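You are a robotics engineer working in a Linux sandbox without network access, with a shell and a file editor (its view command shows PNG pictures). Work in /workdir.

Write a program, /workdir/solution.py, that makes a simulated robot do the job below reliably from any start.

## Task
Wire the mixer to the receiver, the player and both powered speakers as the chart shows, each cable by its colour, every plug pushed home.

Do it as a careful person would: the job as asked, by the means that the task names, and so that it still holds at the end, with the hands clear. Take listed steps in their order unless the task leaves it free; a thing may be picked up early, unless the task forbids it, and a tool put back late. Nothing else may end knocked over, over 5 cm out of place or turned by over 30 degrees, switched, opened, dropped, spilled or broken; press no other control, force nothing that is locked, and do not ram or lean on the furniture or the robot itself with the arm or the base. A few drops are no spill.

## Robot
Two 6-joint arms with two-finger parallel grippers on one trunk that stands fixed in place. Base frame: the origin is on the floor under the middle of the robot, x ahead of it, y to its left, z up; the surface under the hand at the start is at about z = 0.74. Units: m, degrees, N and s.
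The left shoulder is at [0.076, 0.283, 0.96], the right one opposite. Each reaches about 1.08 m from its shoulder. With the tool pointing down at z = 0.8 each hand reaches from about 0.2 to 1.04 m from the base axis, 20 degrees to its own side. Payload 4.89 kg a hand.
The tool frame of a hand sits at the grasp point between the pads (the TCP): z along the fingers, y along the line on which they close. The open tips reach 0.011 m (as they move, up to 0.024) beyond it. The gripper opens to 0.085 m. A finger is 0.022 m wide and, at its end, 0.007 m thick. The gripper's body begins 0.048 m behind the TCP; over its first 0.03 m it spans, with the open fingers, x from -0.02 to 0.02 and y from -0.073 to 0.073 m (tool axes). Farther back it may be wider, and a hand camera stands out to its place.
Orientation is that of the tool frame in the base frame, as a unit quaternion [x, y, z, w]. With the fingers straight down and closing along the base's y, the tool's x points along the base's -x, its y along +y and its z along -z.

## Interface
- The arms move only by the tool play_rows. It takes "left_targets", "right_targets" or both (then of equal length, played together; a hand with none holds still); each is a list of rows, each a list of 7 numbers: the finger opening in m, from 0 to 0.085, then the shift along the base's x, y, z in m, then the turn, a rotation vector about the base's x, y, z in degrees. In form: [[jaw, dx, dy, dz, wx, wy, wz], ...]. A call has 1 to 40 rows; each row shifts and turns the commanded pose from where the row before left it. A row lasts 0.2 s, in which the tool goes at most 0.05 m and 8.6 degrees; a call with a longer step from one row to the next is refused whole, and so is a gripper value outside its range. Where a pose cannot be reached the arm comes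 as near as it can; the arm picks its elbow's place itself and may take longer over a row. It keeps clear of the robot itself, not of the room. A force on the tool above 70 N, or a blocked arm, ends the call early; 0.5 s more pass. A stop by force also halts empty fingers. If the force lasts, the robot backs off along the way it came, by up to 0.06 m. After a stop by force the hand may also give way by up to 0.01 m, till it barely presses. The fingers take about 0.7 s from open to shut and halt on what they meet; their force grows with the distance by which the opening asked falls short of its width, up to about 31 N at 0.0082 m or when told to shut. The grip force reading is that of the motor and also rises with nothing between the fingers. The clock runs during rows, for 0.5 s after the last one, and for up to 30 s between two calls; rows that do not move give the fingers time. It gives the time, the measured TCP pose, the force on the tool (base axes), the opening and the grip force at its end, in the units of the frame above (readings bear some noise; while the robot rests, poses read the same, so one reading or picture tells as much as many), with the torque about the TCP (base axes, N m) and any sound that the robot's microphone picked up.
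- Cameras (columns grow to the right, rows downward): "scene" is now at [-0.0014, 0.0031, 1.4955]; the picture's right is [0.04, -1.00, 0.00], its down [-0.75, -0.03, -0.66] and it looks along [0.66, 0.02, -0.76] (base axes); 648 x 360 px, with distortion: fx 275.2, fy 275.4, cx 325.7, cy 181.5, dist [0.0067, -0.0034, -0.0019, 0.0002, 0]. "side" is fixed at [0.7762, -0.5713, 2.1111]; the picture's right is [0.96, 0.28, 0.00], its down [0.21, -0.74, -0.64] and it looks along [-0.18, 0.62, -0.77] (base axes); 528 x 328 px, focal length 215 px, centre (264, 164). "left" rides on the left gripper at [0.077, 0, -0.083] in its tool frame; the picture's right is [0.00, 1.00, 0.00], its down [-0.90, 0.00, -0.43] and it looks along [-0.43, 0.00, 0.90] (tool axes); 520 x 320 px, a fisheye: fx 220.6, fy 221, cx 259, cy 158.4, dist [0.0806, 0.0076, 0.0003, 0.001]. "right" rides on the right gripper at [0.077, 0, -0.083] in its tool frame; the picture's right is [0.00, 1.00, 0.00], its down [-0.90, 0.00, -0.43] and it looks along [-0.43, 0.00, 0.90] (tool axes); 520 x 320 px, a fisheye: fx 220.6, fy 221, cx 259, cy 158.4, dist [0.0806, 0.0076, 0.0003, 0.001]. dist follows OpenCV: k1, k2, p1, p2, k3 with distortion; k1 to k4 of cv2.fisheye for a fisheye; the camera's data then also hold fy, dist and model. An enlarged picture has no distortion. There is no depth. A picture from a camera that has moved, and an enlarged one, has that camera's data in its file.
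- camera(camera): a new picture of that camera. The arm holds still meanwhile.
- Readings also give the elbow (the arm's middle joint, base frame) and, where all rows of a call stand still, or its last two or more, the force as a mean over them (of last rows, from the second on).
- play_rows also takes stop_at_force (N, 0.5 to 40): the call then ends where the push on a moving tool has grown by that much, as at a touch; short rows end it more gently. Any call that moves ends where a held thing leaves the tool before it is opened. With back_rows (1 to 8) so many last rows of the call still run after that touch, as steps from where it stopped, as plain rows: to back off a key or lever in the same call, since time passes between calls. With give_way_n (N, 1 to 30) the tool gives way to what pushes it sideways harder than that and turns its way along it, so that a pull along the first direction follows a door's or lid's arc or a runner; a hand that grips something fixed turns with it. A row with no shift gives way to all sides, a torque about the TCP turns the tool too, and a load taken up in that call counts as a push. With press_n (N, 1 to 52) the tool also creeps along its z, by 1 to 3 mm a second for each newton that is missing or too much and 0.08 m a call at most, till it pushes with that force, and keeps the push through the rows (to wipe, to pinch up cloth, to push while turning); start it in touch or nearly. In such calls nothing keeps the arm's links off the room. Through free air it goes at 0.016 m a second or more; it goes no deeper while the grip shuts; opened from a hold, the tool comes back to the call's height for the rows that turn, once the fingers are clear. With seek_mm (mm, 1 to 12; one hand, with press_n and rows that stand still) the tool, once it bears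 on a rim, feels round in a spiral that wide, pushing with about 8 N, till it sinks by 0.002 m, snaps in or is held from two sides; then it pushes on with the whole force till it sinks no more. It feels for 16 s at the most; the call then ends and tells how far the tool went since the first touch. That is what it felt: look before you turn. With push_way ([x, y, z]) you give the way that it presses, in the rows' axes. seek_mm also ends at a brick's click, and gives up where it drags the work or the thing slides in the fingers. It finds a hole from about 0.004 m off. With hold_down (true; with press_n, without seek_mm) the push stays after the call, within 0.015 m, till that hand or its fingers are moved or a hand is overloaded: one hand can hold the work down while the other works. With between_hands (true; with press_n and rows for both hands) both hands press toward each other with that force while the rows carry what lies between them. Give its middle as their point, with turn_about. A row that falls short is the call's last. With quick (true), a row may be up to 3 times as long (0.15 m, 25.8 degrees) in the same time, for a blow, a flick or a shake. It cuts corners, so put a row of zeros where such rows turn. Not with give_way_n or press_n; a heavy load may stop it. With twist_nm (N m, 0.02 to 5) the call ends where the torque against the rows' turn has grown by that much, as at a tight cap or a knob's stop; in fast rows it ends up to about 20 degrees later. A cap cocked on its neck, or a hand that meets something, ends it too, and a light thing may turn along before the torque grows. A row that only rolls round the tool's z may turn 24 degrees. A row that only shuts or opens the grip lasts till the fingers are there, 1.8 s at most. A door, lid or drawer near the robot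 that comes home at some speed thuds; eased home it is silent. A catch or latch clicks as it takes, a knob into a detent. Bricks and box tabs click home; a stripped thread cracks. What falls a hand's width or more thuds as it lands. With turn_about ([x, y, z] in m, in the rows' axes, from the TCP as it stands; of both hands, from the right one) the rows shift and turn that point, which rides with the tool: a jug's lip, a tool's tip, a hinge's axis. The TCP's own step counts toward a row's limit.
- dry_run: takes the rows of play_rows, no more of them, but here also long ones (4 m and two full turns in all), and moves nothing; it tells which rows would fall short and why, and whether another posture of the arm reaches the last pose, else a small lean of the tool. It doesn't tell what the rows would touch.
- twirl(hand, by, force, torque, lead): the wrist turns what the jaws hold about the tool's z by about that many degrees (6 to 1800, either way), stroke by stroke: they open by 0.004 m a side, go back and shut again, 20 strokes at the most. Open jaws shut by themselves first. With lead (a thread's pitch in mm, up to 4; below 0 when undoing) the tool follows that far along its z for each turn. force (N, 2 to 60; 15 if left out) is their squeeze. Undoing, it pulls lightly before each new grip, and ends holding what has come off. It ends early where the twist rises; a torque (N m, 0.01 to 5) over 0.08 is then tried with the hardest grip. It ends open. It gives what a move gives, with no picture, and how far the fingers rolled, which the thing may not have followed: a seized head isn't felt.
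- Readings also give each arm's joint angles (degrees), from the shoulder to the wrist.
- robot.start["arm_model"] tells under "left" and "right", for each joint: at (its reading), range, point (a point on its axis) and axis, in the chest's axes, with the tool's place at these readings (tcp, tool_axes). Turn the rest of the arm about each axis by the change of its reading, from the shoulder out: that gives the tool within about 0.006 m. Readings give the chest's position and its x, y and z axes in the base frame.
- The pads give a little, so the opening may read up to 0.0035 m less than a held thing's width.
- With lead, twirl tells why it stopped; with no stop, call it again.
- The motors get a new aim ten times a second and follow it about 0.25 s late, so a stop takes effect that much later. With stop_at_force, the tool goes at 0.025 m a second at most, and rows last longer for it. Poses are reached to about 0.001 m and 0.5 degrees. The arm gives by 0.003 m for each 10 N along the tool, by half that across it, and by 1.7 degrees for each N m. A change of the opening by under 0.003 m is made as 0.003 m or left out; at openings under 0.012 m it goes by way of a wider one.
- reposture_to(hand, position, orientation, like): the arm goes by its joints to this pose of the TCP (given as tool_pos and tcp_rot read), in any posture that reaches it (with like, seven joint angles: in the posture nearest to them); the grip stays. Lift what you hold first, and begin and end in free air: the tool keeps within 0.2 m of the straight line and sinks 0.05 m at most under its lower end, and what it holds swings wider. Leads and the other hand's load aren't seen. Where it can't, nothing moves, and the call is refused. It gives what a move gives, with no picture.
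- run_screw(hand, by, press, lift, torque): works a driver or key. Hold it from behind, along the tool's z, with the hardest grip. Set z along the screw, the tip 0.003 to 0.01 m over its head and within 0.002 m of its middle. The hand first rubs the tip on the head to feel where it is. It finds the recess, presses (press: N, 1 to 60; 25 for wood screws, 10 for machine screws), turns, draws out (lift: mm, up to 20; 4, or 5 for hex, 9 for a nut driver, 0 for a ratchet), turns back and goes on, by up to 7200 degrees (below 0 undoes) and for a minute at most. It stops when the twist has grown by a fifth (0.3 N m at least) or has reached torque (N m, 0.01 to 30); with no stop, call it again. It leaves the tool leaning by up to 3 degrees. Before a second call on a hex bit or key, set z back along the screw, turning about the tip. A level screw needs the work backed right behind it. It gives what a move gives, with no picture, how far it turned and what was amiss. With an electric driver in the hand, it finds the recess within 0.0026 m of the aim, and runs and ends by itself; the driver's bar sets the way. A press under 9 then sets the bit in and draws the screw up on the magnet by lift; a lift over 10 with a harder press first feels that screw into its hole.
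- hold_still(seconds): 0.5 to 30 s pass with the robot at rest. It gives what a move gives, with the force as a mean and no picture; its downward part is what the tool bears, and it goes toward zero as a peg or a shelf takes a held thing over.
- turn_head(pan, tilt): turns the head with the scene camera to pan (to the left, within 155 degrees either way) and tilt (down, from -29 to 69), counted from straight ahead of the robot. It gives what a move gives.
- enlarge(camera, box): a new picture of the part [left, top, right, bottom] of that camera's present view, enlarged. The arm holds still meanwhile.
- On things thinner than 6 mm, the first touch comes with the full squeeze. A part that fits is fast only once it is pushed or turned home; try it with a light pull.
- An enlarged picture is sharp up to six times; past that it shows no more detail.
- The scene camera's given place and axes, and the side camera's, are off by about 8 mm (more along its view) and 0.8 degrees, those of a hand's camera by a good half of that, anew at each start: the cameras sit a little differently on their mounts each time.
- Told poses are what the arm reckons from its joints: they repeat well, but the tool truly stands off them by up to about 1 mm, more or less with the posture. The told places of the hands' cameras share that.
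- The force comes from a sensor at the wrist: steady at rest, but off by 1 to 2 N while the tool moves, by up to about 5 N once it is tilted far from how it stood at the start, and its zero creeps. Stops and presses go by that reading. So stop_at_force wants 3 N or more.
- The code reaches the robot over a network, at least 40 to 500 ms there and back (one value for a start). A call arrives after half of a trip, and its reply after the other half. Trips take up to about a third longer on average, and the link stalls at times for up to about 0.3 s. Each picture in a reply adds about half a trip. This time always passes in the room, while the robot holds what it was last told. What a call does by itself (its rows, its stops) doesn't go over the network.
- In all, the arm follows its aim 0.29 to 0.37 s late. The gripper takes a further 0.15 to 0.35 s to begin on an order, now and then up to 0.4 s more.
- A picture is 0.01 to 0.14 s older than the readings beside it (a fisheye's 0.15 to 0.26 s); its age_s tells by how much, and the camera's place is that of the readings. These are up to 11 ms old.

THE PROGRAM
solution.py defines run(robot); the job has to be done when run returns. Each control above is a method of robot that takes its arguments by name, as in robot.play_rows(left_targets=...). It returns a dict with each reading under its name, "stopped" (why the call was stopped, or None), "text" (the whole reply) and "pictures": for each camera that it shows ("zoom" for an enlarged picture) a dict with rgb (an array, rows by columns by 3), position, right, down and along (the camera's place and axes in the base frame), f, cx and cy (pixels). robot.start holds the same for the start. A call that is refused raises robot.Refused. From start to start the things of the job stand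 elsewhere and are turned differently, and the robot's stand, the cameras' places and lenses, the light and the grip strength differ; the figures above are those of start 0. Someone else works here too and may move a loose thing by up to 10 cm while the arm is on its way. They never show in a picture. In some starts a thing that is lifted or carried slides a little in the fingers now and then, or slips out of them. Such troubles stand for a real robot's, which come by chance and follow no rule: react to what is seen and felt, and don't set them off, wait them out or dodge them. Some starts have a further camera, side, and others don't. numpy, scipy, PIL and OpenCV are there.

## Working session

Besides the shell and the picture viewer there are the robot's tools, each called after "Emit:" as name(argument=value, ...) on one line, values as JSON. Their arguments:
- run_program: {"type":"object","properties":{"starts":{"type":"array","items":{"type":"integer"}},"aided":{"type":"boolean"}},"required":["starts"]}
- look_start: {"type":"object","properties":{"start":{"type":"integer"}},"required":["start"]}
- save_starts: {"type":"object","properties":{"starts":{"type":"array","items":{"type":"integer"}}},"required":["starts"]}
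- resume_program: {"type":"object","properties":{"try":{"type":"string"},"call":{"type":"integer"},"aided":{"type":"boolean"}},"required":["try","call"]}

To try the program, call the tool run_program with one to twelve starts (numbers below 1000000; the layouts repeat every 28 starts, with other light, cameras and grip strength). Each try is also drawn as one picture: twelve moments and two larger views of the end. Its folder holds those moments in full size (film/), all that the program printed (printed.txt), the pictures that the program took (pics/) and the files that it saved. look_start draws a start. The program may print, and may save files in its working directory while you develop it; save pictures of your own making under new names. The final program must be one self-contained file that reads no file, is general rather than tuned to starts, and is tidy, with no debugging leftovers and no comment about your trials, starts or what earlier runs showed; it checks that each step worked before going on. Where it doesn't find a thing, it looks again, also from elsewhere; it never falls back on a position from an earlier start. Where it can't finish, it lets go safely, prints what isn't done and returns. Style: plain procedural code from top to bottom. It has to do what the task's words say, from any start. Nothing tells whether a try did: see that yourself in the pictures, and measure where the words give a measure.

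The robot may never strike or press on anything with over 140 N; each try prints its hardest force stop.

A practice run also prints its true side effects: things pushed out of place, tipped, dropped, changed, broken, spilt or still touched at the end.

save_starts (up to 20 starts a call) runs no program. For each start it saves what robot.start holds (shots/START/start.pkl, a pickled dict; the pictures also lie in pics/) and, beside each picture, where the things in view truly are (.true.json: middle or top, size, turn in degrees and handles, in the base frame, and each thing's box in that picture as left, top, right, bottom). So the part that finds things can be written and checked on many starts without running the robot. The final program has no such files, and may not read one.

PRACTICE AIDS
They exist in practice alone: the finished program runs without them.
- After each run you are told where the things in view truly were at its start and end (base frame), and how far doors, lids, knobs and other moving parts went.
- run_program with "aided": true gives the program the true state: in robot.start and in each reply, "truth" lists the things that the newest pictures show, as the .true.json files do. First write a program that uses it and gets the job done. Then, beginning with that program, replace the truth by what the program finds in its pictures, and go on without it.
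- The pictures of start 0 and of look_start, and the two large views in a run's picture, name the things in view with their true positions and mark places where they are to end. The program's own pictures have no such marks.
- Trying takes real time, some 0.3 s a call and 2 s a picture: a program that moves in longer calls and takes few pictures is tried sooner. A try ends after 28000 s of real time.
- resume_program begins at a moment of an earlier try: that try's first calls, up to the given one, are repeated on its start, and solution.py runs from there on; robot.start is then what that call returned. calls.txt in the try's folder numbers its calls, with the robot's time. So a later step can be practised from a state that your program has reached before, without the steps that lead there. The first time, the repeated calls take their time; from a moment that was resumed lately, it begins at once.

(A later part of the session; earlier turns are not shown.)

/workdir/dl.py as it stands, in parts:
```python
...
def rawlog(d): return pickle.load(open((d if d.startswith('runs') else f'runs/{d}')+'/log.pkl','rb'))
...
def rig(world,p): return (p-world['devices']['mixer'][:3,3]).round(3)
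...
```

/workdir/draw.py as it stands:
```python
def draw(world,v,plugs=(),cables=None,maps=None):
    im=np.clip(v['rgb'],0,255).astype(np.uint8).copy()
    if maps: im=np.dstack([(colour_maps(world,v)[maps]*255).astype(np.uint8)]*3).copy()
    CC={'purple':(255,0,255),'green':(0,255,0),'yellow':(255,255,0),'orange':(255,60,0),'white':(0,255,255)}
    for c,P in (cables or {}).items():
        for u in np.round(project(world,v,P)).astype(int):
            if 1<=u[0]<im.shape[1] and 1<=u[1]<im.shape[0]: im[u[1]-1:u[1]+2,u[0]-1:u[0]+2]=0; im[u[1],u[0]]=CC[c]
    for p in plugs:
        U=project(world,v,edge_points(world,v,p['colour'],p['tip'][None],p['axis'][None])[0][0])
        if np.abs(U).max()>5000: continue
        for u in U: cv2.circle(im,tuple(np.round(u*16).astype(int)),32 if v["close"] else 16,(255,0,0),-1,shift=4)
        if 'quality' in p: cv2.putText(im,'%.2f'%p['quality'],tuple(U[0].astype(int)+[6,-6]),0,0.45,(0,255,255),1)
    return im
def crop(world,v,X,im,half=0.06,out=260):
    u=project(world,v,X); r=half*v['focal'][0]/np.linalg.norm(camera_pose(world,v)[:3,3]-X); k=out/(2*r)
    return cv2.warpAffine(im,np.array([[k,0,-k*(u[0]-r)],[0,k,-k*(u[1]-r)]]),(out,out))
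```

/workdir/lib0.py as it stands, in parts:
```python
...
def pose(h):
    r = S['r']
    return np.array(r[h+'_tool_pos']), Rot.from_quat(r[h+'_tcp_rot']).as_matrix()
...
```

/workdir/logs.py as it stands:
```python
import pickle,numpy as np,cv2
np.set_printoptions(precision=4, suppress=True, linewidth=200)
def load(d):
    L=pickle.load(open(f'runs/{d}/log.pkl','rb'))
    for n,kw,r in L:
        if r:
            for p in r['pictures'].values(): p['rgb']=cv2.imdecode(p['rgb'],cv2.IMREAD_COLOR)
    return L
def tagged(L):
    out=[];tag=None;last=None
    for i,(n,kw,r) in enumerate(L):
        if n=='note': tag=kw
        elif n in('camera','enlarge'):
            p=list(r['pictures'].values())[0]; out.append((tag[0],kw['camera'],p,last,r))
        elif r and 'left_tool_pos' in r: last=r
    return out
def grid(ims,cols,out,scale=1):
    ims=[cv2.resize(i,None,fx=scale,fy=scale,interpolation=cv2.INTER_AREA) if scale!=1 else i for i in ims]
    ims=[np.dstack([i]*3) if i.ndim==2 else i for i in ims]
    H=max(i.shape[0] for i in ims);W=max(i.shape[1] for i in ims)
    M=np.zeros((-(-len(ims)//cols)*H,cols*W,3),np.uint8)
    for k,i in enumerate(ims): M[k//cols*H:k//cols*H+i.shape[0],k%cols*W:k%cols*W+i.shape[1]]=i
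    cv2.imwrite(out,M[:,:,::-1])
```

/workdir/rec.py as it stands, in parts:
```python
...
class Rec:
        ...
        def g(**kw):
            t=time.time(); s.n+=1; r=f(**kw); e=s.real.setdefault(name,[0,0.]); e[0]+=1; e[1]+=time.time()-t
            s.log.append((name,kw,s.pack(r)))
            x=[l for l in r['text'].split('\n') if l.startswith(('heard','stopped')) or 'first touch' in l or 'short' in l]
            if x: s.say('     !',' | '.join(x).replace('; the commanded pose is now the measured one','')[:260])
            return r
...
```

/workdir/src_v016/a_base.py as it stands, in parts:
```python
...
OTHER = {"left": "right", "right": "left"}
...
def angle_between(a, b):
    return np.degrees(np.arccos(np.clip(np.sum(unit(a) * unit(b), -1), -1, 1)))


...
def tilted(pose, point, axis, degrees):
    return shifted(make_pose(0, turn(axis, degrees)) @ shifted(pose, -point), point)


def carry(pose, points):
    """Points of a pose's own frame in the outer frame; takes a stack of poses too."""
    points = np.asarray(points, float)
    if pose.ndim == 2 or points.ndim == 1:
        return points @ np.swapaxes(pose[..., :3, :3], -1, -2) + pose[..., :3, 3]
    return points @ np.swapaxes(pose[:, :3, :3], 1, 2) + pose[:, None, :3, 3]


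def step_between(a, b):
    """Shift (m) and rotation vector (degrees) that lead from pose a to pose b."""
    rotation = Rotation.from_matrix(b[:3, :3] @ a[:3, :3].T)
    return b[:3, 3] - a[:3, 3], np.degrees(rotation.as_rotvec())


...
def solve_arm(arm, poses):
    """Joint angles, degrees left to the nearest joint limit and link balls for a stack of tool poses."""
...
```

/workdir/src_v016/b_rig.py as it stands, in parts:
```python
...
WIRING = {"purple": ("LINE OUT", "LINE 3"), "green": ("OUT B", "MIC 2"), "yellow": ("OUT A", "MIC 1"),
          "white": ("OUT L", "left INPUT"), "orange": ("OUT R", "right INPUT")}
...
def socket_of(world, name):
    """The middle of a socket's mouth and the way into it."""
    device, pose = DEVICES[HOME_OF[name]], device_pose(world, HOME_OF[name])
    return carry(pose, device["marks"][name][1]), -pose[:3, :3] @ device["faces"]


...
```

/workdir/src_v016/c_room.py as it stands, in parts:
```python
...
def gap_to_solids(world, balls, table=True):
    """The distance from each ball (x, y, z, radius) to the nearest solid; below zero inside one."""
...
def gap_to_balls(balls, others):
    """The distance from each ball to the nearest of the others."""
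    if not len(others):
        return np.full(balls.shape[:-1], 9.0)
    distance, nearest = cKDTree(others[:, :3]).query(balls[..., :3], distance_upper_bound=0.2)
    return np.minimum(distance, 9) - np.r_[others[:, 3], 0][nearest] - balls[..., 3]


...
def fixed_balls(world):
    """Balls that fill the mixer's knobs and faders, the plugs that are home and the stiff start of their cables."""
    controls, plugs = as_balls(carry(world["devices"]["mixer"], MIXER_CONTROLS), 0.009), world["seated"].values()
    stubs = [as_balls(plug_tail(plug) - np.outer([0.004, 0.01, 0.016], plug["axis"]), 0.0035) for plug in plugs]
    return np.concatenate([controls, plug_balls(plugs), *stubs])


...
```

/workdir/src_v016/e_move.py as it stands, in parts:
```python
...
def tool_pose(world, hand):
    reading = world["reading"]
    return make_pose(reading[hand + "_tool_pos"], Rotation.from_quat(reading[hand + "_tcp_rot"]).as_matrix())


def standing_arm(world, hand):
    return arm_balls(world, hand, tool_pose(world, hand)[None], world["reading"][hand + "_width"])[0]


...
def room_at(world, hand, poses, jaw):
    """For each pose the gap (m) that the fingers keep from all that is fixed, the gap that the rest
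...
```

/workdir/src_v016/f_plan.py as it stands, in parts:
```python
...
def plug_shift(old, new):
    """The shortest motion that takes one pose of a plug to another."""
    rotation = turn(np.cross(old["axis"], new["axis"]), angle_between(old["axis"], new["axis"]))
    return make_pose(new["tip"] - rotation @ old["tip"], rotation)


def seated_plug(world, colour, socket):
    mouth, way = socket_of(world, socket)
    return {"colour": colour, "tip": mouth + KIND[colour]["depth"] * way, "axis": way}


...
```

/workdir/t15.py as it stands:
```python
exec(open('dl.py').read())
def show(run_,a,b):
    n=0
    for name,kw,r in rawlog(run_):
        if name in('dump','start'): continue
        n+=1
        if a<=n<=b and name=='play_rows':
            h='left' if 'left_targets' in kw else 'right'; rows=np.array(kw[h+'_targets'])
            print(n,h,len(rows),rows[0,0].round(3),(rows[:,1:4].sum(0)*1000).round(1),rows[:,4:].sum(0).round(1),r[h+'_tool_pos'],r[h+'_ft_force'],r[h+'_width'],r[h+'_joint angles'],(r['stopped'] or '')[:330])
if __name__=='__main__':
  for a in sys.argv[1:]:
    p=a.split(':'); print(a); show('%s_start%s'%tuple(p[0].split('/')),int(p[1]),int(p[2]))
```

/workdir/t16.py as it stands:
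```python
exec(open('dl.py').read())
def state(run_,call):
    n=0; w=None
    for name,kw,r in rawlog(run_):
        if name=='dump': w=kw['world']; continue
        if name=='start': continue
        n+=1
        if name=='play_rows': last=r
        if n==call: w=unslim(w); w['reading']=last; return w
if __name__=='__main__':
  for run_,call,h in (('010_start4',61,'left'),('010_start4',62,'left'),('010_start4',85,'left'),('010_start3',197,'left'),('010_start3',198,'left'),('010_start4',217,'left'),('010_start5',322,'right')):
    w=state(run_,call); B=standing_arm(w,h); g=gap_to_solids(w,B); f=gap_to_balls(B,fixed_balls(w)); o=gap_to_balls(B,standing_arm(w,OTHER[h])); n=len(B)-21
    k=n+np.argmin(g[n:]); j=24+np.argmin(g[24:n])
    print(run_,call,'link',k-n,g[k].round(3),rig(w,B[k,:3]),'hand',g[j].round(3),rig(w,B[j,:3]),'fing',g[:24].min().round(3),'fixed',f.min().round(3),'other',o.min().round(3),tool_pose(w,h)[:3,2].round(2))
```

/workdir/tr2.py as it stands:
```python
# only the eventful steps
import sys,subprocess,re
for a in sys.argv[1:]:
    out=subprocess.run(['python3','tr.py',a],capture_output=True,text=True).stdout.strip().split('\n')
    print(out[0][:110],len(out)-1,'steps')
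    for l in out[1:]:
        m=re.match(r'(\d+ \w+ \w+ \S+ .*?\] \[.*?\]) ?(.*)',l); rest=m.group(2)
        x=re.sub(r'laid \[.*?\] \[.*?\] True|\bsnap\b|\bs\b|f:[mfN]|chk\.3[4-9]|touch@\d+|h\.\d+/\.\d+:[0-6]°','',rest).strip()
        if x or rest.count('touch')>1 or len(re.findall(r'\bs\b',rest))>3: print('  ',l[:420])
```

```bash
cd /workdir && python3 tr2.py 016/38 016/36 | cut -c1-400; grep -n -i 'limit\|blocked' runs/016_start3[68]/trace.txt | cut -c1-300; grep 'LINE 3' runs/016_start38/trace.txt
```

```text
== 016_start38 1450s All ten plugs are home. s s  13 steps
   88 GO purple LINEOUT L 2.7 56 [-.061 .184 -.045] [-.8 .5 -.4] pushed 22 [-9.8 -.4 -.2] snap s f:N f:f 
   149 GO green OUTB L 8.4 56 [.097 .056 -.048] [. . -1.] nr bring failed 3.2 True nr bring failed 4.3 True snap FORCE@171 touch@172 pop s f:m 
   184 GO yellow MIC1 L 5.1 46 [.085 .185 -.04] [-. -1. .] snap doubt LINE 3 .18 -1.5 review LINE 3 .18 -.3 s s s 
   261 GO yellow OUTA L 5.2 56 [-.06 .305 -.049] [-. . -1.] nr bring failed 3.4 True nr bring failed 7.1 True bring failed inf True laid [-.077 .249 -.033] [-.94 .34 -.] True s 
   282 GO yellow OUTA L 6.0 66 [-.052 .24 -.04] [-1. .1 .] nr bring failed 2.6 True snap s f:f 
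   364 GO orange OUTR+rightINPUT R 10.8 66 [.12 -.165 -.04] [-.3 .9 .] h.5:0° f:f h.49:0° snap BLOCKED@382 s 
   392 GO orange rightINPUT R 3.7 46 [.187 -.15 -.036] [.7 .7 .1] h.44:0° snap doubt LINE 3 .23 -2.5 review LINE 3 .2 -1.7
== 016_start36 2327s All ten plugs are home. s s  18 steps
   45 GO purple LINE3 L 3.7 56 [-.033 .211 -.042] [-.8 -.7 .] snap s s s s s 
   123 GO purple LINEOUT L 3.1 46 [-.034 .371 -.043] [-.1 1. -.1] pushed 22 [-6.9 1.2 -.7] snap s s f:N 
   159 GO green OUTB+MIC2 R 10.4 56 [.176 .116 -.04] [1. -.2 .] h.46:0° f:m h.45:0° pushed 22 [-.6 3.5 11.2] pushed 26 [-1.6 3.5 5.8] rocked [-1.5 3.7 3.9] push: no room [-.008] [-.007] bring failed inf True bring failed inf True bring failed inf True laid [-.071 .258 -.037] [-.77 .64 .] True s s f:m 
   217 GO green MIC2 L 8.1 56 [-.073 .241 -.041] [-.9 .3 -.1] snap FORCE@232 s s s 
   332 DRAG green OUTB L 19.1 60 [.046 .136 -.041] [1. .1 -.1] pick: not held .0 s s 
   375 GO green OUTB L 7.5 66 [-.036 .14 -.007] [-.5 -.8 .4] pushed 22 [-5.7 .9 5.9] snap touch@395 s s f:N 
   415 GO yellow OUTA+MIC1 L 3.9 56 [.128 .078 -.038] [.9 . -.4] h.29:2° f:N h.31:1° f:N thud LEFT-TOOL@425 laid [.035 .261 .001] [.95 .29 -.14] False s f:m 
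   442 GO yellow OUTA L 2.9 56 [.108 .091 -.041] [.9 . -.5] pushed 22 [-12.8 1. .3] h.5/.42:5° snap s 
   472 GO yellow MIC1 L 5.0 66 [.006 .226 -.04] [. 1. .] pushed 22 [-.8 3.2 2.8] snap REACH@489 s f:m 
   529 GO white leftINPUT R 6.5 56 [-.076 -.193 -.04] [-.9 -.4 .] h.4/.42:7° push: no room [.004] [-.019] bring failed inf True bring failed inf True bring failed inf True laid [.128 .21 -.037] [1. . .] True s 
   608 GO orange rightINPUT L 5.3 56 [.128 -.239 -.04] [1. .1 .] snap FORCE@622
runs/016_start36/trace.txt:73:[232 823s]      ! the left tool went since the first touch: [-0.0012, 0.0012, -0.0176] | heard: snap | stopped in row 3 (left hand): the force on the tool passed its limit at 70 N (the readings are from after the stop)
runs/016_start36/trace.txt:223:[622 2262s]      ! the left tool went since the first touch: [0.0132, 0.0027, 0.0041] | heard: snap | stopped in row 3 (left hand): the force on the tool passed its limit at 70 N (the readings are from after the stop)
runs/016_start38/trace.txt:62:[171 562s]      ! stopped in row 9 (left hand): the force on the tool passed its limit at 92 N (the readings are from after the stop)
runs/016_start38/trace.txt:155:[382 1273s]      ! the right tool went since the first touch: [-0.0032, -0.0031, -0.0177] | heard: snap | stopped in row 3 (right hand): the arm was blocked (forearm on something outside)
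[51 141s] brought LINE 3 0.8 [ 0.72  0.   -0.7 ]
[56 152s] SEATED LINE 3
[206 669s] doubt LINE 3 0.18 -1.5
[216 693s] review LINE 3 0.18 -0.3
[417 1392s] doubt LINE 3 0.23 -2.5
[427 1419s] review LINE 3 0.2 -1.7
```

```bash
cd /workdir && python3 t15.py 016/38:160:176 | cut -c1-260; sed -n 50,66p runs/016_start38/trace.txt | cut -c1-200; cat sv.py; ls runs/016_start38/pics | sed -n '1,4p'; ls runs/016_start38/pics | grep -E '^(16[5-9]|17[0-3])'
```

```text
016/38:160:176
160 right 14 0.085 [ 214.2  285.3 -153.8] [ 33.9 -31.5  45. ] [0.6149, -0.2742, 0.9469] [-0.8, 1.4, 0.0] 0.0851 [-17.5, 11.9, 0.0, 120.3, 134.6, 44.7, -43.8] 
161 right 7 0.085 [ 99.2 131.5 -71. ] [ 18.3 -13.4  17.8] [0.7147, -0.1433, 0.8759] [-0.3, 2.8, -0.3] 0.0851 [-7.1, 40.7, 0.0, 102.6, 145.6, 23.5, -54.8] 
163 right 8 0.085 [10.3 28.8 42.7] [-18.9 -27.6  22. ] [0.7255, -0.1146, 0.9183] [-0.4, 1.2, 0.2] 0.0851 [-1.3, 34.7, 0.0, 93.7, 131.7, 39.6, -87.7] 
164 right 3 0.085 [ 2.4  8.3 12.5] [-4.9 -7.2  7.4] [0.7274, -0.106, 0.931] [-0.5, 1.3, -0.1] 0.0851 [0.6, 33.6, 0.0, 90.9, 128.8, 44.2, -96.5] 
166 left 3 0.0 [11.9  1.1 -1.3] [-0.  -1.7 -1.2] [0.7258, 0.0231, 0.8073] [-2.3, 2.8, 2.3] 0.0184 [31.5, 51.7, 0.0, 86.8, 167.5, 126.5, -167.1] 
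167 left 3 0.0 [0. 0. 0.] [0. 0. 0.] [0.7453, 0.0218, 0.8088] [-3.9, 3.9, 1.9] 0.0184 [31.1, 53.2, 0.0, 81.1, 159.2, 127.5, -164.9] stopped in row 3 (left hand): it sank and bears again, or is held from two sides; the commanded pose is now the measured one
168 left 3 0.027 [0. 0. 0.] [0. 0. 0.] [0.7451, 0.0218, 0.8088] [-1.7, 3.2, 1.8] 0.0272 [31.2, 53.2, 0.0, 81.1, 159.2, 127.5, -164.8] 
169 left 5 0.027 [-96.1 -55.9 119.1] [0. 0. 0.] [0.6501, -0.033, 0.9264] [1.9, 5.2, -2.5] 0.0272 [39.4, 39.0, 0.0, 85.4, 142.9, 130.9, -154.9] 
170 left 3 0.027 [ 6.8 39.8 12.9] [-7.3  3.5  9.1] [0.6564, 0.0054, 0.9403] [-0.8, 2.3, -0.7] 0.0272 [35.1, 34.7, 0.0, 86.5, 136.4, 124.5, -146.7] 
171 left 16 0.027 [ 51.3 299.5  96.1] [-49.4  25.9  88.8] [0.6703, 0.1276, 0.9457] [-1.0, -5.2, -8.7] 0.0268 [21.0, 31.2, 0.0, 80.5, 109.2, 109.3, -121.2] stopped in row 9 (left hand): the force on the tool passed its limit at 92 N (the readings are from after
172 left 4 0.027 [  0.1 -41.3  19.5] [ -0.4  -8.9 -12.9] [0.6727, 0.1067, 0.9563] [-0.8, -2.6, -8.4] 0.0268 [23.2, 29.5, 0.0, 84.0, 118.0, 111.1, -126.9] stopped in row 3 (left hand): the force on the tool changed by as much as was asked; the commanded pose no
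173 left 17 0.027 [ 35.  198.2  80.1] [-34.4  13.8  63.6] [0.7077, 0.3044, 1.0387] [1.1, -0.6, 0.0] 0.0272 [-7.5, 22.1, 0.0, 78.9, 96.7, 74.3, -93.0] 
174 left 3 0.085 [0. 0. 0.] [0. 0. 0.] [0.7077, 0.3045, 1.0387] [1.0, -0.5, 0.2] 0.0851 [-7.5, 22.1, 0.0, 78.9, 96.7, 74.3, -93.0] 
176 left 9 0.085 [  41.  -143.8    8.6] [ 22.2   4.1 -48.3] [0.7477, 0.1601, 1.0482] [-0.6, 0.3, -0.5] 0.0851 [13.4, 42.1, 0.0, 44.1, 75.3, 99.6, -117.2] 
[152 492s] check 0.51 [ 0.324  0.016 -0.713]
[153 495s] reached [-0.451  0.444  0.435] [2.5, -1.0, 1.0]
[154 497s] shut 0.0184 41.7 [2.5, -1.2, 0.9]
[155 499s] no route left 0 inf 0
[155 499s] bring failed 3.2 True
[155 499s] no route left 0 inf 0
[155 499s] bring failed 4.3 True
[158 525s] brought OUT B 11.0 [ 0.62  0.32 -0.72]
[165 543s] held 0.35/0.34/0.34 [-0.327  0.17   0.648] 2.0 0.0184 [-2.0, 2.9, 2.7]
[167 545s]      ! the left tool went since the first touch: [0.0095, -0.0015, 0.0015] | heard: snap | stopped in row 3 (left hand): it sank and bears again, or is held from two sides
[167 550s] pushed 22 [ 1.  -0.  -0.2] 0.9 [-3.9, 3.9, 1.9]
[167 550s] SEATED OUT B
[171 562s]      ! stopped in row 9 (left hand): the force on the tool passed its limit at 92 N (the readings are from after the stop)
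[172 565s]      ! stopped in row 3 (left hand): the force on the tool changed by as much as was asked; the commanded pose now lies on the row's line, as far along as the tool got
[173 567s]      ! heard: pop
[181 583s] survey [ 0.063  0.17  -0.028] 4 {'yellow': [0.65, 0.64], 'white': [0.55, 0.54], 'orange': [0.62, 0.46]}
[184 603s] gender share 0.006
# usage: sv.py out cols size  run:call[:tag[:views[:map]]] ...
exec(open('dl.py').read())
out,cols,size=sys.argv[1],int(sys.argv[2]),int(sys.argv[3]); ims=[]; L={}
for a in sys.argv[4:]:
    p=a.split(':')+['']*3; run_='%s_start%s'%tuple(p[0].split('/')); call=int(p[1]); tag=p[2] or None
    if run_ not in L: L[run_]=[kw for n,kw,r in rawlog(run_) if n=='dump']
    c=[kw for kw in L[run_] if tag in(None,kw['tag']) and kw['call']>=call]
    d=unslim(c[0]); w=d['world']
    for k,v in enumerate(d['views']):
        if p[3] and str(k) not in p[3]: continue
        plugs=d.get('plugs') or [q for P in w['plugs'].values() for q in P]
        im=draw(w,v,plugs if p[4]!='raw' else [],w['cables'] if p[4]=='c' else None,p[4] if p[4] in WIRING else None)
        s=size/max(im.shape[:2]); im=cv2.resize(im,None,fx=s,fy=s,interpolation=cv2.INTER_AREA)
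        cv2.putText(im,'%s:%d'%(p[0],d['call']),(3,13),0,0.45,(255,255,0),1); ims.append(im)
grid(ims,cols,'v/'+out+'.png')
000_left.json
000_left.png
000_right.json
000_right.png
166_zoom.json
166_zoom.png
```

```bash
cd /workdir && python3 t15.py 016/36:230:234 016/36:620:624 016/38:380:384 | cut -c1-220; python3 sv.py a 3 420 016/38:427:doubt 016/38:165:held::raw
```

```text
016/36:230:234
231 left 3 0.0 [ -0.7   0.  -12.5] [-1.  -0.8 -0. ] [0.5102, -0.0052, 0.8359] [-1.1, -3.1, 0.4] 0.017 [36.4, 40.5, 0.0, 125.9, 218.1, 104.0, 11.6] 
232 left 3 0.0 [0. 0. 0.] [0. 0. 0.] [0.5088, -0.0039, 0.8152] [-3.4, -3.1, -5.0] 0.017 [37.5, 47.2, 0.0, 124.9, 228.5, 106.9, 9.9] stopped in row 3 (left hand): the force on the tool passed its limit at 70 N (the readin
233 left 3 0.027 [0. 0. 0.] [0. 0. 0.] [0.5088, -0.0039, 0.8153] [0.3, -3.3, 0.5] 0.0273 [37.5, 47.5, 0.0, 124.8, 229.0, 107.1, 9.7] 
234 left 5 0.027 [-129.9   40.5   88.2] [0. 0. 0.] [0.3793, 0.0365, 0.9036] [-0.9, -2.5, -1.3] 0.0273 [46.3, 28.0, 0.0, 143.1, 226.1, 114.4, 15.0] 
016/36:620:624
621 left 3 0.0 [11.1  0.5  0.2] [ 0.   2.2 -0.1] [0.6803, -0.3864, 0.8561] [0.2, -3.7, -0.8] 0.017 [46.3, 71.8, 0.0, 41.2, 161.6, 95.8, -123.3] 
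622 left 3 0.0 [0. 0. 0.] [0. 0. 0.] [0.7041, -0.3833, 0.8606] [-0.7, 0.0, 0.7] 0.017 [44.4, 73.4, 0.0, 35.8, 156.0, 92.5, -124.5] stopped in row 3 (left hand): the force on the tool passed its limit at 70 N (the reading
623 left 3 0.027 [0. 0. 0.] [0. 0. 0.] [0.7041, -0.3832, 0.8606] [0.0, -1.8, -0.8] 0.0273 [44.4, 73.3, 0.0, 35.8, 155.8, 92.4, -124.6] 
624 left 5 0.027 [-87.9  76.6 113.6] [0. 0. 0.] [0.6155, -0.3072, 0.9731] [1.3, -2.6, -0.1] 0.0273 [45.0, 47.7, 0.0, 69.6, 164.0, 92.8, -124.2] 
016/38:380:384
381 right 3 0.0 [  0.7  -1.9 -13.3] [ 0.6 -0.5 -0. ] [0.6189, -0.0852, 0.8322] [-1.3, 3.9, -1.4] 0.0173 [1.8, 46.1, 0.0, 122.2, 214.2, 41.0, -36.9] 
382 right 3 0.0 [0. 0. 0.] [0. 0. 0.] [0.6157, -0.0885, 0.8116] [-2.9, 1.2, 2.7] 0.0173 [0.2, 55.9, 0.0, 119.5, 231.3, 36.0, -29.7] stopped in row 3 (right hand): the arm was blocked (forearm on something outside); the c
383 right 3 0.027 [0. 0. 0.] [0. 0. 0.] [0.6159, -0.0888, 0.8118] [-0.7, 5.3, -0.8] 0.0268 [0.1, 55.8, 0.0, 119.6, 231.4, 35.8, -29.9] 
384 right 5 0.027 [ -77.4 -129.9   56.4] [0. 0. 0.] [0.5387, -0.2184, 0.8672] [0.2, 5.0, -1.9] 0.0268 [-20.9, 38.2, 0.0, 144.2, 208.8, 21.5, -63.1] 
```

View /workdir/v/a.png

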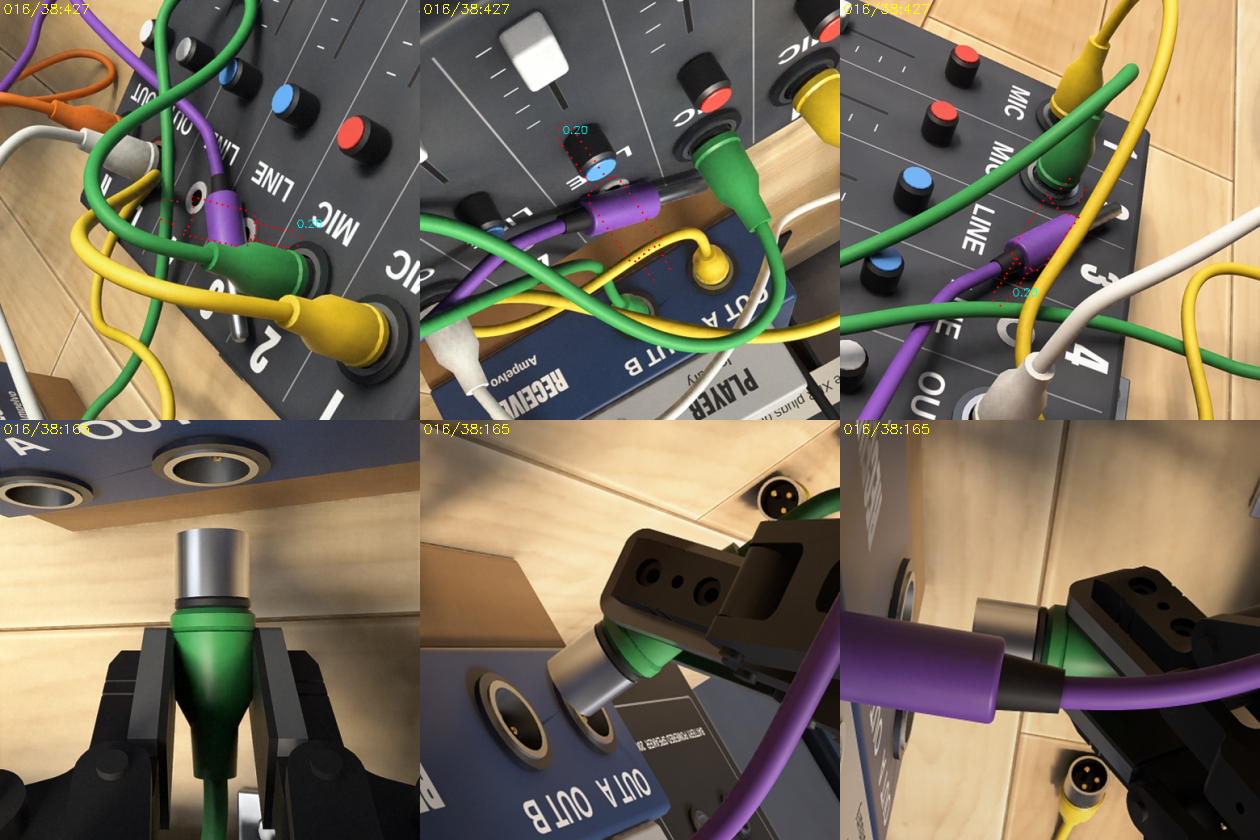

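```bash
cd /workdir && cat > t41.py <<'EOF'
from t16 import *
for a in sys.argv[1:]:
    r,call,h=a.split(':'); run_='%s_start%s'%tuple(r.split('/')); call=int(call)
    w=state(run_,call); B=standing_arm(w,h); g=gap_to_solids(w,B); f=gap_to_balls(B,fixed_balls(w)); o=gap_to_balls(B,standing_arm(w,OTHER[h])); n=len(B)-22
    k=n+np.argmin(g[n:]); j=24+np.argmin(g[24:n]); P=tool_pose(w,h)
    print(a,'link',k-n,g[k].round(3),rig(w,B[k,:3]),'hand',g[j].round(3),carry(np.linalg.inv(P),B[j,:3]).round(3),'fing',g[:24].min().round(4),'fixed',f[:24].min().round(3),f[24:].min().round(3),'other',o.min().round(3),P[:3,2].round(2), solve_arm(w['arms'][h],P[None])[1].round())
print(w['arms'][h]['range'].tolist())
EOF
python3 t41.py 016/36:231:left 016/36:232:left 016/36:621:left 016/36:622:left 016/38:381:right 016/38:382:right; grep -h -B1 -A1 doubt runs/016*/trace.txt | grep -A1 doubt | grep -v '^--' | paste - - | cut -c1-120; python3 - <<'EOF'
import pickle
for d,c in(('36',232),('36',622)):
    L=[x for x in pickle.load(open(f'/workdir/runs/016_start{d}/log.pkl','rb')) if x[0] not in('dump','start')]
    print(L[c-1][1].keys(),L[c-1][1]['press_n'],L[c-1][2]['time_s']-L[c-2][2]['time_s']); print(L[c-1][2]['text'][:900])
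EOF
```

```text
016/36:231:left link 3 0.099 [-0.26   0.171  0.098] hand 0.032 [ 0.08   0.006 -0.093] fing 0.0246 fixed 0.018 0.024 other 0.125 [ 0.76 -0.26 -0.6 ] [38.]
016/36:232:left link 6 0.06 [-0.184  0.257  0.071] hand 0.003 [ 0.08   0.006 -0.093] fing 0.005 fixed 0.014 0.006 other 0.139 [ 0.81 -0.25 -0.53] [39.]
016/36:621:left link 7 0.032 [ 0.081 -0.044  0.151] hand 0.028 [ 0.006  0.032 -0.025] fing 0.0247 fixed 8.993 0.033 other 0.11 [ 0.59 -0.47 -0.66] [25.]
016/36:622:left link 7 0.026 [ 0.108 -0.034  0.164] hand 0.006 [ 0.08   0.006 -0.093] fing 0.0015 fixed 8.993 0.04 other 0.116 [ 0.55 -0.48 -0.68] [20.]
016/38:381:right link 3 0.056 [-0.2   -0.305  0.067] hand 0.039 [ 0.007  0.017 -0.021] fing 0.0231 fixed 0.023 0.032 other 0.093 [ 0.45  0.77 -0.46] [27.]
016/38:382:right link 3 -0.009 [-0.196 -0.315  0.002] hand 0.012 [ 0.088  0.006 -0.103] fing 0.0049 fixed 0.015 0.014 other 0.11 [ 0.48  0.81 -0.33] [22.]
[[-170.0, 170.0], [-95.0, 112.0], [2.0, 164.0], [-66.0, 273.0], [-170.0, 170.0], [-175.0, 175.0]]
[512 1775s] doubt right INPUT 0.0 0.4	[518 1791s] review right INPUT 0.0 0.5
[530 1852s] doubt OUT R 0.01 11.9	[538 1886s] review OUT R 0.01 12.4
[654 2272s] doubt OUT R 0.49 2.7	[663 2306s] review OUT R 0.58 0.9
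[670 2324s] doubt right INPUT 0.22 -0.2	[676 2336s] review right INPUT 0.44 -0.5
[353 1243s] doubt LINE 3 0.27 -0.4	[360 1276s] review LINE 3 0.32 -0.5
[401 1332s] doubt OUT L 0.2 0.9	[409 1360s] review OUT L 0.3 1.3
[206 669s] doubt LINE 3 0.18 -1.5	[216 693s] review LINE 3 0.18 -0.3
[417 1392s] doubt LINE 3 0.23 -2.5	[427 1419s] review LINE 3 0.2 -1.7
[473 1649s] doubt OUT L 0.2 0.6	[481 1668s] review OUT L 0.28 0.5
[320 1108s] doubt MIC 1 0.0 13.5	[330 1132s] review MIC 1 0.0 13.4
[371 1255s] doubt OUT A 0.01 0.6	[379 1279s] review OUT A 0.0 0.2
[548 1944s] doubt OUT A 0.25 0.1	[557 1976s] review OUT A 0.54 0.4
[342 1336s] doubt LINE 3 0.25 1.0	[352 1364s] review LINE 3 0.48 -0.1
[352 1364s] doubt OUT L 0.3 1.6	[363 1399s] review OUT L 0.57 0.8
[370 1419s] doubt right INPUT 0.25 0.4	[376 1432s] review right INPUT 0.33 0.3
dict_keys(['left_targets', 'press_n', 'seek_mm', 'push_way']) 22 8.199999999999932
time_s: 831.3
left_tool_pos: [0.5088, -0.0039, 0.8152]
left_tcp_rot: [0.141, 0.863, -0.069, 0.48]
left_ft_force: [-3.4, -3.1, -5.0]
left_mean force: [-1.8, -2.17, 9.25]
left_torque: [0.17, 0.15, 0.39]
left_width: 0.017
left_grasp_force: 23.9
left_joint angles: [37.5, 47.2, 0.0, 124.9, 228.5, 106.9, 9.9]
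left_elbow: [0.3031, 0.2249, 1.2482]
right_tool_pos: [0.5224, -0.1848, 0.8927]
right_tcp_rot: [-0.087, 0.82, 0.56, 0.085]
right_ft_force: [1.0, 1.0, 1.7]
right_mean force: [0.86, 0.65, 1.86]
right_torque: [-0.35, 0.09, 0.02]
right_width: 0.0853
right_grasp_force: 0.0
right_joint angles: [-16.0, 18.8, 0.0, 128.9, 116.5, 24.8, -48.4]
right_elbow: [0.1929, -0.451, 1.3619]
left joints allow a turn about the tool's z of: [180.0, -160.0]
the left tool went since the first touch: [-0.0012, 0.0012, -0.0176]
chest position: [-0.0002, -0.0, 0.96]
chest axes: [[1.0, 0.0, 0.0001], [0.0, 1.0, 0.0001],
dict_keys(['left_targets', 'press_n', 'seek_mm', 'push_way']) 22 4.800000000000182
time_s: 2267.3
left_tool_pos: [0.7041, -0.3833, 0.8606]
left_tcp_rot: [0.912, 0.097, 0.271, 0.291]
left_ft_force: [-0.7, 0.0, 0.7]
left_mean force: [-9.59, -0.86, -0.04]
left_torque: [0.12, -0.07, 0.08]
left_width: 0.017
left_grasp_force: 23.3
left_joint angles: [44.4, 73.4, 0.0, 35.8, 156.0, 92.5, -124.5]
left_elbow: [0.3459, 0.1299, 1.0819]
right_tool_pos: [0.6655, -0.5512, 0.9469]
right_tcp_rot: [0.778, 0.417, 0.287, -0.371]
right_ft_force: [-0.2, 0.7, 2.2]
right_mean force: [-0.21, 0.74, 2.17]
right_torque: [-0.35, 0.08, -0.11]
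right_width: 0.0853
right_grasp_force: 0.0
right_joint angles: [-41.6, 31.1, 0.0, 86.1, 79.0, 45.4, 65.8]
right_elbow: [0.2291, -0.561, 1.324]
left joints allow a turn about the tool's z of: [50.0, -300.0]
the left tool went since the first touch: [0.0132, 0.0027, 0.0041]
chest position: [-0.0001, 0.0002, 0.96]
chest axes: [[1.0, 0.0001, 0.0001], [-0.0001, 1.0
```

```bash
cd /workdir && cat > t42.py <<'EOF'
# tilt and clearance at the end of pushes
exec(open('dl.py').read()); import collections
np.set_printoptions(precision=1,suppress=True,linewidth=220)
S=collections.defaultdict(list); COL={s:c for c in WIRING for s in WIRING[c]}
for d in sorted(glob.glob('runs/%s_start*'%(sys.argv[1] if sys.argv[1:] else '01[3-9]'))):
    n=0; H=None
    for name,kw,r in rawlog(d):
        if name=='dump':
            if kw['tag']=='held': H=kw
            continue
        if name=='start': continue
        n+=1
        if name=='play_rows' and 'seek_mm' in kw and H:
            w={**H['world'],'reading':r}; h=H['hand']; p=H['plugs'][0]; s=min(WIRING[p['colour']],key=lambda s:np.linalg.norm(socket_of(w,s)[0]-p['tip']))
            home=seated_plug(w,p['colour'],s); pose=plug_shift(p,home)@tool_pose(H['world'],h); P=tool_pose(w,h)
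            g=room_at(w,h,np.array([pose,P,tilted(pose,home['tip'],pose[:3,1],-5)]),0.018)[1]*1000
            rot=step_between(pose,P)[1]@pose[:3,:3]
            if 'snap' in ' '.join(re.findall('heard:.*',r['text'])): S[s].append((*g,rot[1],np.hypot(rot[0],rot[2]),angle_between(pose[:3,2],home['axis'])))
            if g[1]<4: print(d[5:],n,s,g,rot,round(angle_between(pose[:3,2],home['axis'])),(r['stopped'] or '')[30:70])
for s,v in S.items():
    v=np.array(v); print(s.ljust(11),'tilt',np.percentile(v[:,3],[0,10,50,90,100]),'other',np.percentile(v[:,4],[50,100]),'gap-5',np.percentile(v[:,2],[0,10,25,50]),'lean',np.percentile(v[:,5],[10,50,90]))
EOF
python3 t42.py
```

```text
013_start23 347 left INPUT [  1.5  -0.8 -12. ] [ 0.3 -1.   0.1] 56 it sank and bears again, or is held from
013_start31 275 left INPUT [  1.9  -2.1 -11.5] [ 0.8 -0.1 -0.2] 56 it sank and bears again, or is held from
013_start32 95 LINE 3 [10.   1.4  7.1] [-0.3 -9.1 -0.3] 58 it sank and bears again, or is held from
013_start34 355 OUT R [4.5 3.6 1.3] [-0.  -0.8  0.3] 68  it sank and bears again, or is held fro
013_start41 705 OUT L [1.1 3.4 1.4] [-0.7  4.  -0.1] 64  it sank and bears again, or is held fro
013_start41 730 left INPUT [  2.7  -2.3 -10.6] [ 1.9 -0.7 -0.5] 56 it sank and bears again, or is held from
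013_start45 296 OUT A [10.  -6.2 20.7] [-2.2  7.3  1.9] 53 it sank and bears again, or is held from
013_start46 404 right INPUT [  1.8   1.8 -11.5] [0.3 0.1 0.1] 56 it sank and bears again, or is held from
016_start29 347 left INPUT [  0.6  -0.2 -12.8] [-0.2 -0.  -0. ] 56 it sank and bears again, or is held from
016_start30 145 OUT B [16.5 -1.  20.6] [0.2 3.3 0. ] 53 it sank and bears again, or is held from
016_start35 282 left INPUT [  2.7  -0.6 -10.8] [ 2.  -0.6 -0.6] 56 it sank and bears again, or is held from
016_start35 343 OUT R [11.  -6.1 -5.5] [ 1.3 -5.2 -2.6] 64  it sank and bears again, or is held fro
016_start36 232 MIC 2 [6.8 3.4 1.4] [-0.9 -1.   1.1] 57 the force on the tool passed its limit a
016_start36 454 OUT A [17.4 -0.1 22.3] [0.5 4.6 0.6] 53 
016_start37 245 OUT A [16.7  0.5 21.7] [2.2 3.8 1.5] 55 
016_start38 382 OUT R [ 16.1  -8.8 -13.4] [ 1.  -4.1 -0.4] 67  the arm was blocked (forearm on somethi
016_start42 478 left INPUT [ 15.  -18.2 -29.7] [ 2.7 -4.6  0.5] 50 it sank and bears again, or is held from
016_start42 507 OUT R [ 4.7 -0.9 -5.8] [-0.6 -3.  -0.4] 66  it sank and bears again, or is held fro
016_start47 255 left INPUT [  2.7   2.4 -10.6] [ 1.  -0.4 -0.6] 56 it sank and bears again, or is held from
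016_start52 325 left INPUT [3.4 3.1 3.6] [-1.1 -4.8  0.5] 71 it sank and bears again, or is held from
LINE 3      tilt [-9.5 -9.1 -5.  -3.8 -3.2] other [0.7 1.2] gap-5 [ 4.4  8.4 11.9 13.2] lean [46.  46.8 55.3]
LINE OUT    tilt [-9.3 -8.8 -5.  -3.1 -1.9] other [1.  3.2] gap-5 [14.6 18.9 21.2 23.2] lean [44.3 56.8 65.3]
MIC 2       tilt [-5.5 -0.8  1.   2.3  2.6] other [0.3 2.1] gap-5 [-25.9  -2.4   6.8  12.1] lean [36.9 54.3 65.1]
OUT A       tilt [-4.9 -2.4  0.9  2.5  4. ] other [0.6 3. ] gap-5 [ 5.7 12.4 13.4 15.7] lean [58.7 64.1 67.4]
MIC 1       tilt [-5.2 -4.2  0.3  1.4  1.7] other [0.5 2.5] gap-5 [ 2.9  6.3  8.8 17.2] lean [46.1 47.3 57.4]
OUT L       tilt [-1.9 -0.9  0.8  2.5  4. ] other [0.5 1.5] gap-5 [-4.8  1.1  6.6 13.5] lean [38.6 50.4 56.7]
left INPUT  tilt [-5.2 -4.5 -0.7  0.6  1.6] other [1.  3.8] gap-5 [-29.7 -11.9 -10.6   7.5] lean [47.4 50.3 56.2]
OUT R       tilt [-5.4 -5.1 -0.2  1.6  2. ] other [0.7 2.9] gap-5 [-13.4  -5.6   5.5  13.3] lean [42.8 51.8 66.8]
right INPUT tilt [-4.3 -1.7  0.6  1.4  2.8] other [0.7 3.8] gap-5 [-11.5  -9.4   5.3  10.4] lean [40.9 46.2 55.8]
OUT B       tilt [-5.3 -1.3  0.4  1.1  2.3] other [0.7 2.4] gap-5 [-5.9  9.4 12.7 14.5] lean [54.4 58.5 66.2]
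```

```bash
cd /workdir && python3 tr2.py 016/40 016/42 016/47 016/52 016/33 016/35 016/37 016/28 016/29 016/30 | sed 's/doubt [A-Za-z0-9 ]* [-.0-9]* [-.0-9]*//g; s/bring failed/bf/g; s/ True//g' | cut -c1-270
```

```text
== 016_start40 1689s All ten plugs are home. s s  16 steps
   166 GO green OUTB L 5.9 66 [.126 .221 -.041] [.9 .4 -.1] nr bf 1.2 snap s f:f 
   384 GO orange OUTR R 4.2 56 [-.006 -.272 -.039] [.3 -1. -.1] pushed 22 [1.3 -2.5 3.4] snap s 
   413 GO orange rightINPUT R 5.4 56 [-.051 -.248 -.04] [-.2 -1. -.2] push: no room [.004] [-.003] push: no room [.004] [-.006] laid [.083 -.354 -.038] [.5 -.87 -.] s 
   442 GO orange rightINPUT R 6.4 56 [.069 -.349 -.037] [.2 -1. .1] pushed 22 [-3.6 1.5 .] snap  review OUT L .28 .5
== 016_start42 1993s All ten plugs are home. s s  17 steps
   70 DRAG purple LINEOUT L 15.0 60 [.049 .111 -.05] [-. 1. -.3] pick: not held .0 s 
   106 ASIDE purple LINEOUT L 9.9 -114 [.069 .145 -.047] [.2 1. -.3] chk.09 pick: not there s 
   241 DRAG yellow OUTA L 12.8 60 [.08 .069 -.04] [.5 -.9 -.1] laid [.122 .192 -.038] [.77 -.64 -.07] touch@251 s thud s s 
   278 GO yellow OUTA L 10.4 66 [.098 .041 -.036] [. -1. .1] nr bf 5.6 h.51/.43:5° snap touch@296 touch@299 pop touch@302 REACH@304 touch@305 touch@307 touch@309 touch@311  review MIC 1 .0 13.4 pop/thud/thud s 
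   341 GO yellow MIC1 L 7.3 36 [.016 .126 .007] [.8 .5 -.1] pushed 22 [5.5 -3.6 11.1] h.44/.46:13° snap  review OUT A .0 .2 s 
   389 GO yellow OUTA L 5.2 66 [-.04 .237 -.036] [.8 .5 .] nr bf 1.4 nr bf 2.9 snap s f:m 
   518 GO orange rightINPUT R 5.1 46 [.163 -.189 -.038] [.8 .6 .1] h.5:0° pushed 22 [-9.9 1. 1.8] rocked [-7.6 2.7 2.7] h.43:1° snap 
== 016_start47 1432s All ten plugs are home. s s  10 steps
   101 GO green OUTB L 9.1 56 [.147 .119 -.04] [.2 -1. .] snap thud s 
   129 GO green MIC2 L 3.0 46 [.16 .145 -.041] [.9 .3 -.3] REACH@141 REACH@142 h.47/.21/.33:1° snap s f:f 
   159 GO yellow MIC1 L 6.4 56 [.036 .18 -.04] [.1 -1. .] h.46/.46:7° snap s 
   186 GO yellow OUTA L 11.0 66 [-.026 .194 -.04] [-.8 .6 .] touch@195 touch@197 touch@199 snap s f:f 
   243 GO white leftINPUT L 6.4 56 [-.11 -.202 -.04] [-.9 -.5 .] chk.37 h.44:0° snap s f:N f:f 
   312 GO orange rightINPUT R 4.9 46 [.163 -.154 -.037] [.8 .6 .1] h.45:0° pushed 22 [-13.6 -.2 .2] h.49:0° snap REACH@328   
== 016_start52 1507s All ten plugs are home. s s  14 steps
   250 GO yellow OUTA L 5.2 66 [.002 .152 -.041] [-.9 .1 -.5] nr bf 2.1 nr bf 3.1 snap s f:m 
   279 GO white OUTL R 11.4 36 [-.024 -.175 -.04] [-.4 .9 .] pushed 22 [-3.3 3. 17.8] snap s 
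   311 GO white leftINPUT L 11.6 66 [.001 -.176 -.04] [-.8 .6 .] pushed 22 [-1.9 -2.8 -2.] snap s f:N f:m 
== 016_start33 1302s All ten plugs are home. s s  11 steps
   116 GO green OUTB L 8.9 66 [.119 .098 -.04] [-.2 -1. .] touch@124 pushed 22 [-10.3 -.5 .] snap thud s 
   150 GO green MIC2 L 4.0 56 [.167 .142 -.04] [.8 .5 -.3] h.51/.29/.37:0° snap s f:m 
   204 GO yellow OUTA L 6.1 66 [-.012 .199 -.04] [-.9 .4 .] nr bf 2.5 pushed 22 [-14.1 -. 1.1] snap s f:m 
   290 GO orange OUTR R 6.6 66 [.101 -.205 -.04] [-.4 .9 .] pushed 22 [-3.4 -1.4 12.2] h.4/.44:24° pushed 26 [1.1 -.7 4.6] snap s 
   322 GO orange rightINPUT L 3.9 46 [.168 -.188 -.04] [.8 .6 .] snap 
== 016_start35 1379s All ten plugs are home. s s  14 steps
   219 GO yellow OUTA L 7.1 66 [-.001 .187 -.043] [-.9 .3 -.1] nr bf 2.5 snap s f:m 
   249 GO white OUTL R 9.6 36 [-.06 -.193 -.04] [-. 1. .] nr nr nr nr nr nr h.47:0° snap s 
   271 GO white leftINPUT L 7.0 56 [-.046 -.2 -.04] [-.9 -.4 .] h.47:0° snap s f:N f:N 
   316 GO orange OUTR R 9.5 66 [.108 -.209 -.04] [.3 1. .] pushed 22 [-1.9 4.3 16.1] pushed 26 [-5.4 3.2 14.] snap s 
   374 GO orange rightINPUT R 3.4 46 [.125 -.31 -.04] [.9 -.4 .] snap 
== 016_start37 1481s All ten plugs are home. s s  14 steps
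   120 GO green OUTB+MIC2 R 6.8 56 [.122 .116 -.04] [.3 -1. .] h.39:0° f:f h.41:0° snap s 
   184 GO yellow MIC1 L 7.5 56 [.072 .207 -.037] [.7 -.7 .1] pushed 22 [1.1 -.5 4.9] snap s 
   232 GO yellow OUTA L 5.1 56 [-.068 .259 -.04] [-.8 .7 .] pushed 22 [-13.3 5. -2.1] h.45/.45:7° pushed 26 [-2.5 2.2 -1.7] snap s f:m 
   294 GO white leftINPUT R 5.5 56 [.002 -.237 -.04] [-.6 -.8 -.1] h.43/.41:6° push: no room [.006] [-.015] bf inf bf inf bf inf laid [.128 .21 -.038] [1. . .] s 
   319 GO white leftINPUT L 4.2 46 [.121 .199 -.04] [.8 -.6 .] h.42:0° pushed 22 [-3.8 .2 2.] snap s f:f 
   345 GO orange OUTR R 5.8 66 [.103 -.156 -.04] [-.3 1. .] pushed 22 [-2.3 -.8 9.5] rocked [-2.4 -.6 9.5] snap REACH@366 REACH@374 REACH@375 nr s 
   377 GO orange rightINPUT R 6.4 46 [.162 -.139 -.04] [.7 .7 .1] REACH@378 pick: no travel s 
== 016_start28 2089s All ten plugs are home. s  20 steps
   271 GO yellow OUTA L 7.2 66 [-.074 .25 -.04] [-.9 .3 .] nr bf 2.5 snap s f:m 
   331 GO white leftINPUT R 11.6 56 [.001 -.177 -.04] [-.8 .5 .] push: no room [.006] [-.003] push: no room [.005] [-.003] laid [.128 .21 -.037] [1. .01 .] s s 
   406 GO orange OUTR+rightINPUT R 3.4 46 [.175 -.193 -.042] [.4 -.7 -.5] h.41:0° f:N h.42:0° f:N laid [.053 -.325 -.034] [.5 -.86 -.] s s f:m 
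   465 DRAG orange OUTR R 18.1 60 [.146 -.102 -.039] [1. -.1 -.1] touch@471 touch@473 touch@475 touch@477 touch@479 laid [.057 -.244 -.006] [.81 -.58 -.11] touch@481 touch@484 touch@486 pop/thud LEFT-TOOL@487  review right INPUT .0 .5 s f:m 
   552 ASIDE orange OUTR R 10.8 90 [.03 -.225 -.038] [.3 -1. -.] touch@556 touch@560 laid [-.072 -.318 -.037] [-.77 -.64 .] s 
   575 GO orange OUTR R 9.0 66 [-.023 -.251 -.04] [-.4 -.9 .] REACH@587 snap
== 016_start29 1456s All ten plugs are home. s  14 steps
   260 GO yellow OUTA L 5.5 56 [.021 .156 -.049] [. -. -1.] nr bf 3.8 nr bf 9.4 bf inf laid [.085 .324 -.034] [.5 .86 -.] s 
   280 GO yellow OUTA L 4.4 66 [.079 .315 -.04] [.7 .7 .] nr bf 1.0 snap s f:f 
   336 GO white leftINPUT L 6.7 56 [-.081 -.195 -.04] [-1. -.3 .] h.5:0° snap s f:m 
   387 GO orange rightINPUT R 4.1 46 [.106 -.17 -.042] [.8 .5 -.1] pushed 22 [-12.4 -1. -2.4] h.34/.33/.33:7° snap
== 016_start30 2336s All ten plugs are home. s s  20 steps
   102 GO green OUTB+MIC2 R 5.7 56 [.11 .085 -.04] [.2 -1. .] h.44:1° f:N h.44:0° f:N laid [.06 .282 -.038] [.76 -.64 -.01] s f:f 
   130 GO green OUTB L 7.1 56 [.022 .263 -.04] [-.2 -1. .] pushed 22 [-13.1 -1.6 -1.2] h.36/.35/.35:7° snap s 
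   165 DRAG green MIC2 L 21.8 60 [.135 .088 -.041] [-1. -.1 -.2] touch@168 pick: not reached s 
   296 GO yellow OUTA R 5.8 66 [.036 .131 -.04] [.8 -.6 -.3] nr bf 1.5 nr bf 2.2 snap s f:m 
   403 GO orange OUTR R 6.8 46 [-.071 -.223 -.04] [-.8 .6 .] pushed 22 [2.9 -5.6 14.5] pushed 26 [-2.3 .2 13.4] pushed 30 [4.4 -10.2 15.] laid [-.053 -.388 -.038] [-.17 -.98 -.] s f:N f:f 
   445 GO orange OUTR R 5.9 56 [-.056 -.389 -.04] [-.3 -.9 .] pushed 22 [1.2 -6.6 15.8] pushed 26 [2.4 -1.7 14.3] pushed 30 [2.6 -2.2 14.9] laid [.046 -.388 -.038] [.17 -.98 -.] s f:f 
   488 GO orange OUTR R 5.4 46 [.038 -.387 -.04] [-.1 -1. .] touch@499 touch@505 pushed 30 [.6 -3.7 3.6] rocked [1.5 -5.9 -.1] LEFT-TOOL@514 laid [.001 -.104 -.018] [. -. -1.] False  review OUT R .01 12.4 s s f:f 
   559 GO orange rightINPUT R 7.8 46 [.223 -.151 -.039] [.8 .6 .1] h.39:0° snap s s 
   590 DRAG orange OUTR R 16.6 60 [.08 -.056 -.04] [-.6 .8 .] touch@594 touch@599 laid [-.075 -.231 -.02] [-.94 .34 .01] s 
   611 GO orange OUTR R 10.6 66 [-.044 -.201 -.038] [-.9 .4 .1] pushed 22 [2.5 -.9 14.1] pushed 26 [-2.9 -.5 .2] snap REACH@637 REACH@638 REACH@639 REACH@640 REACH@647 REACH@648  
```

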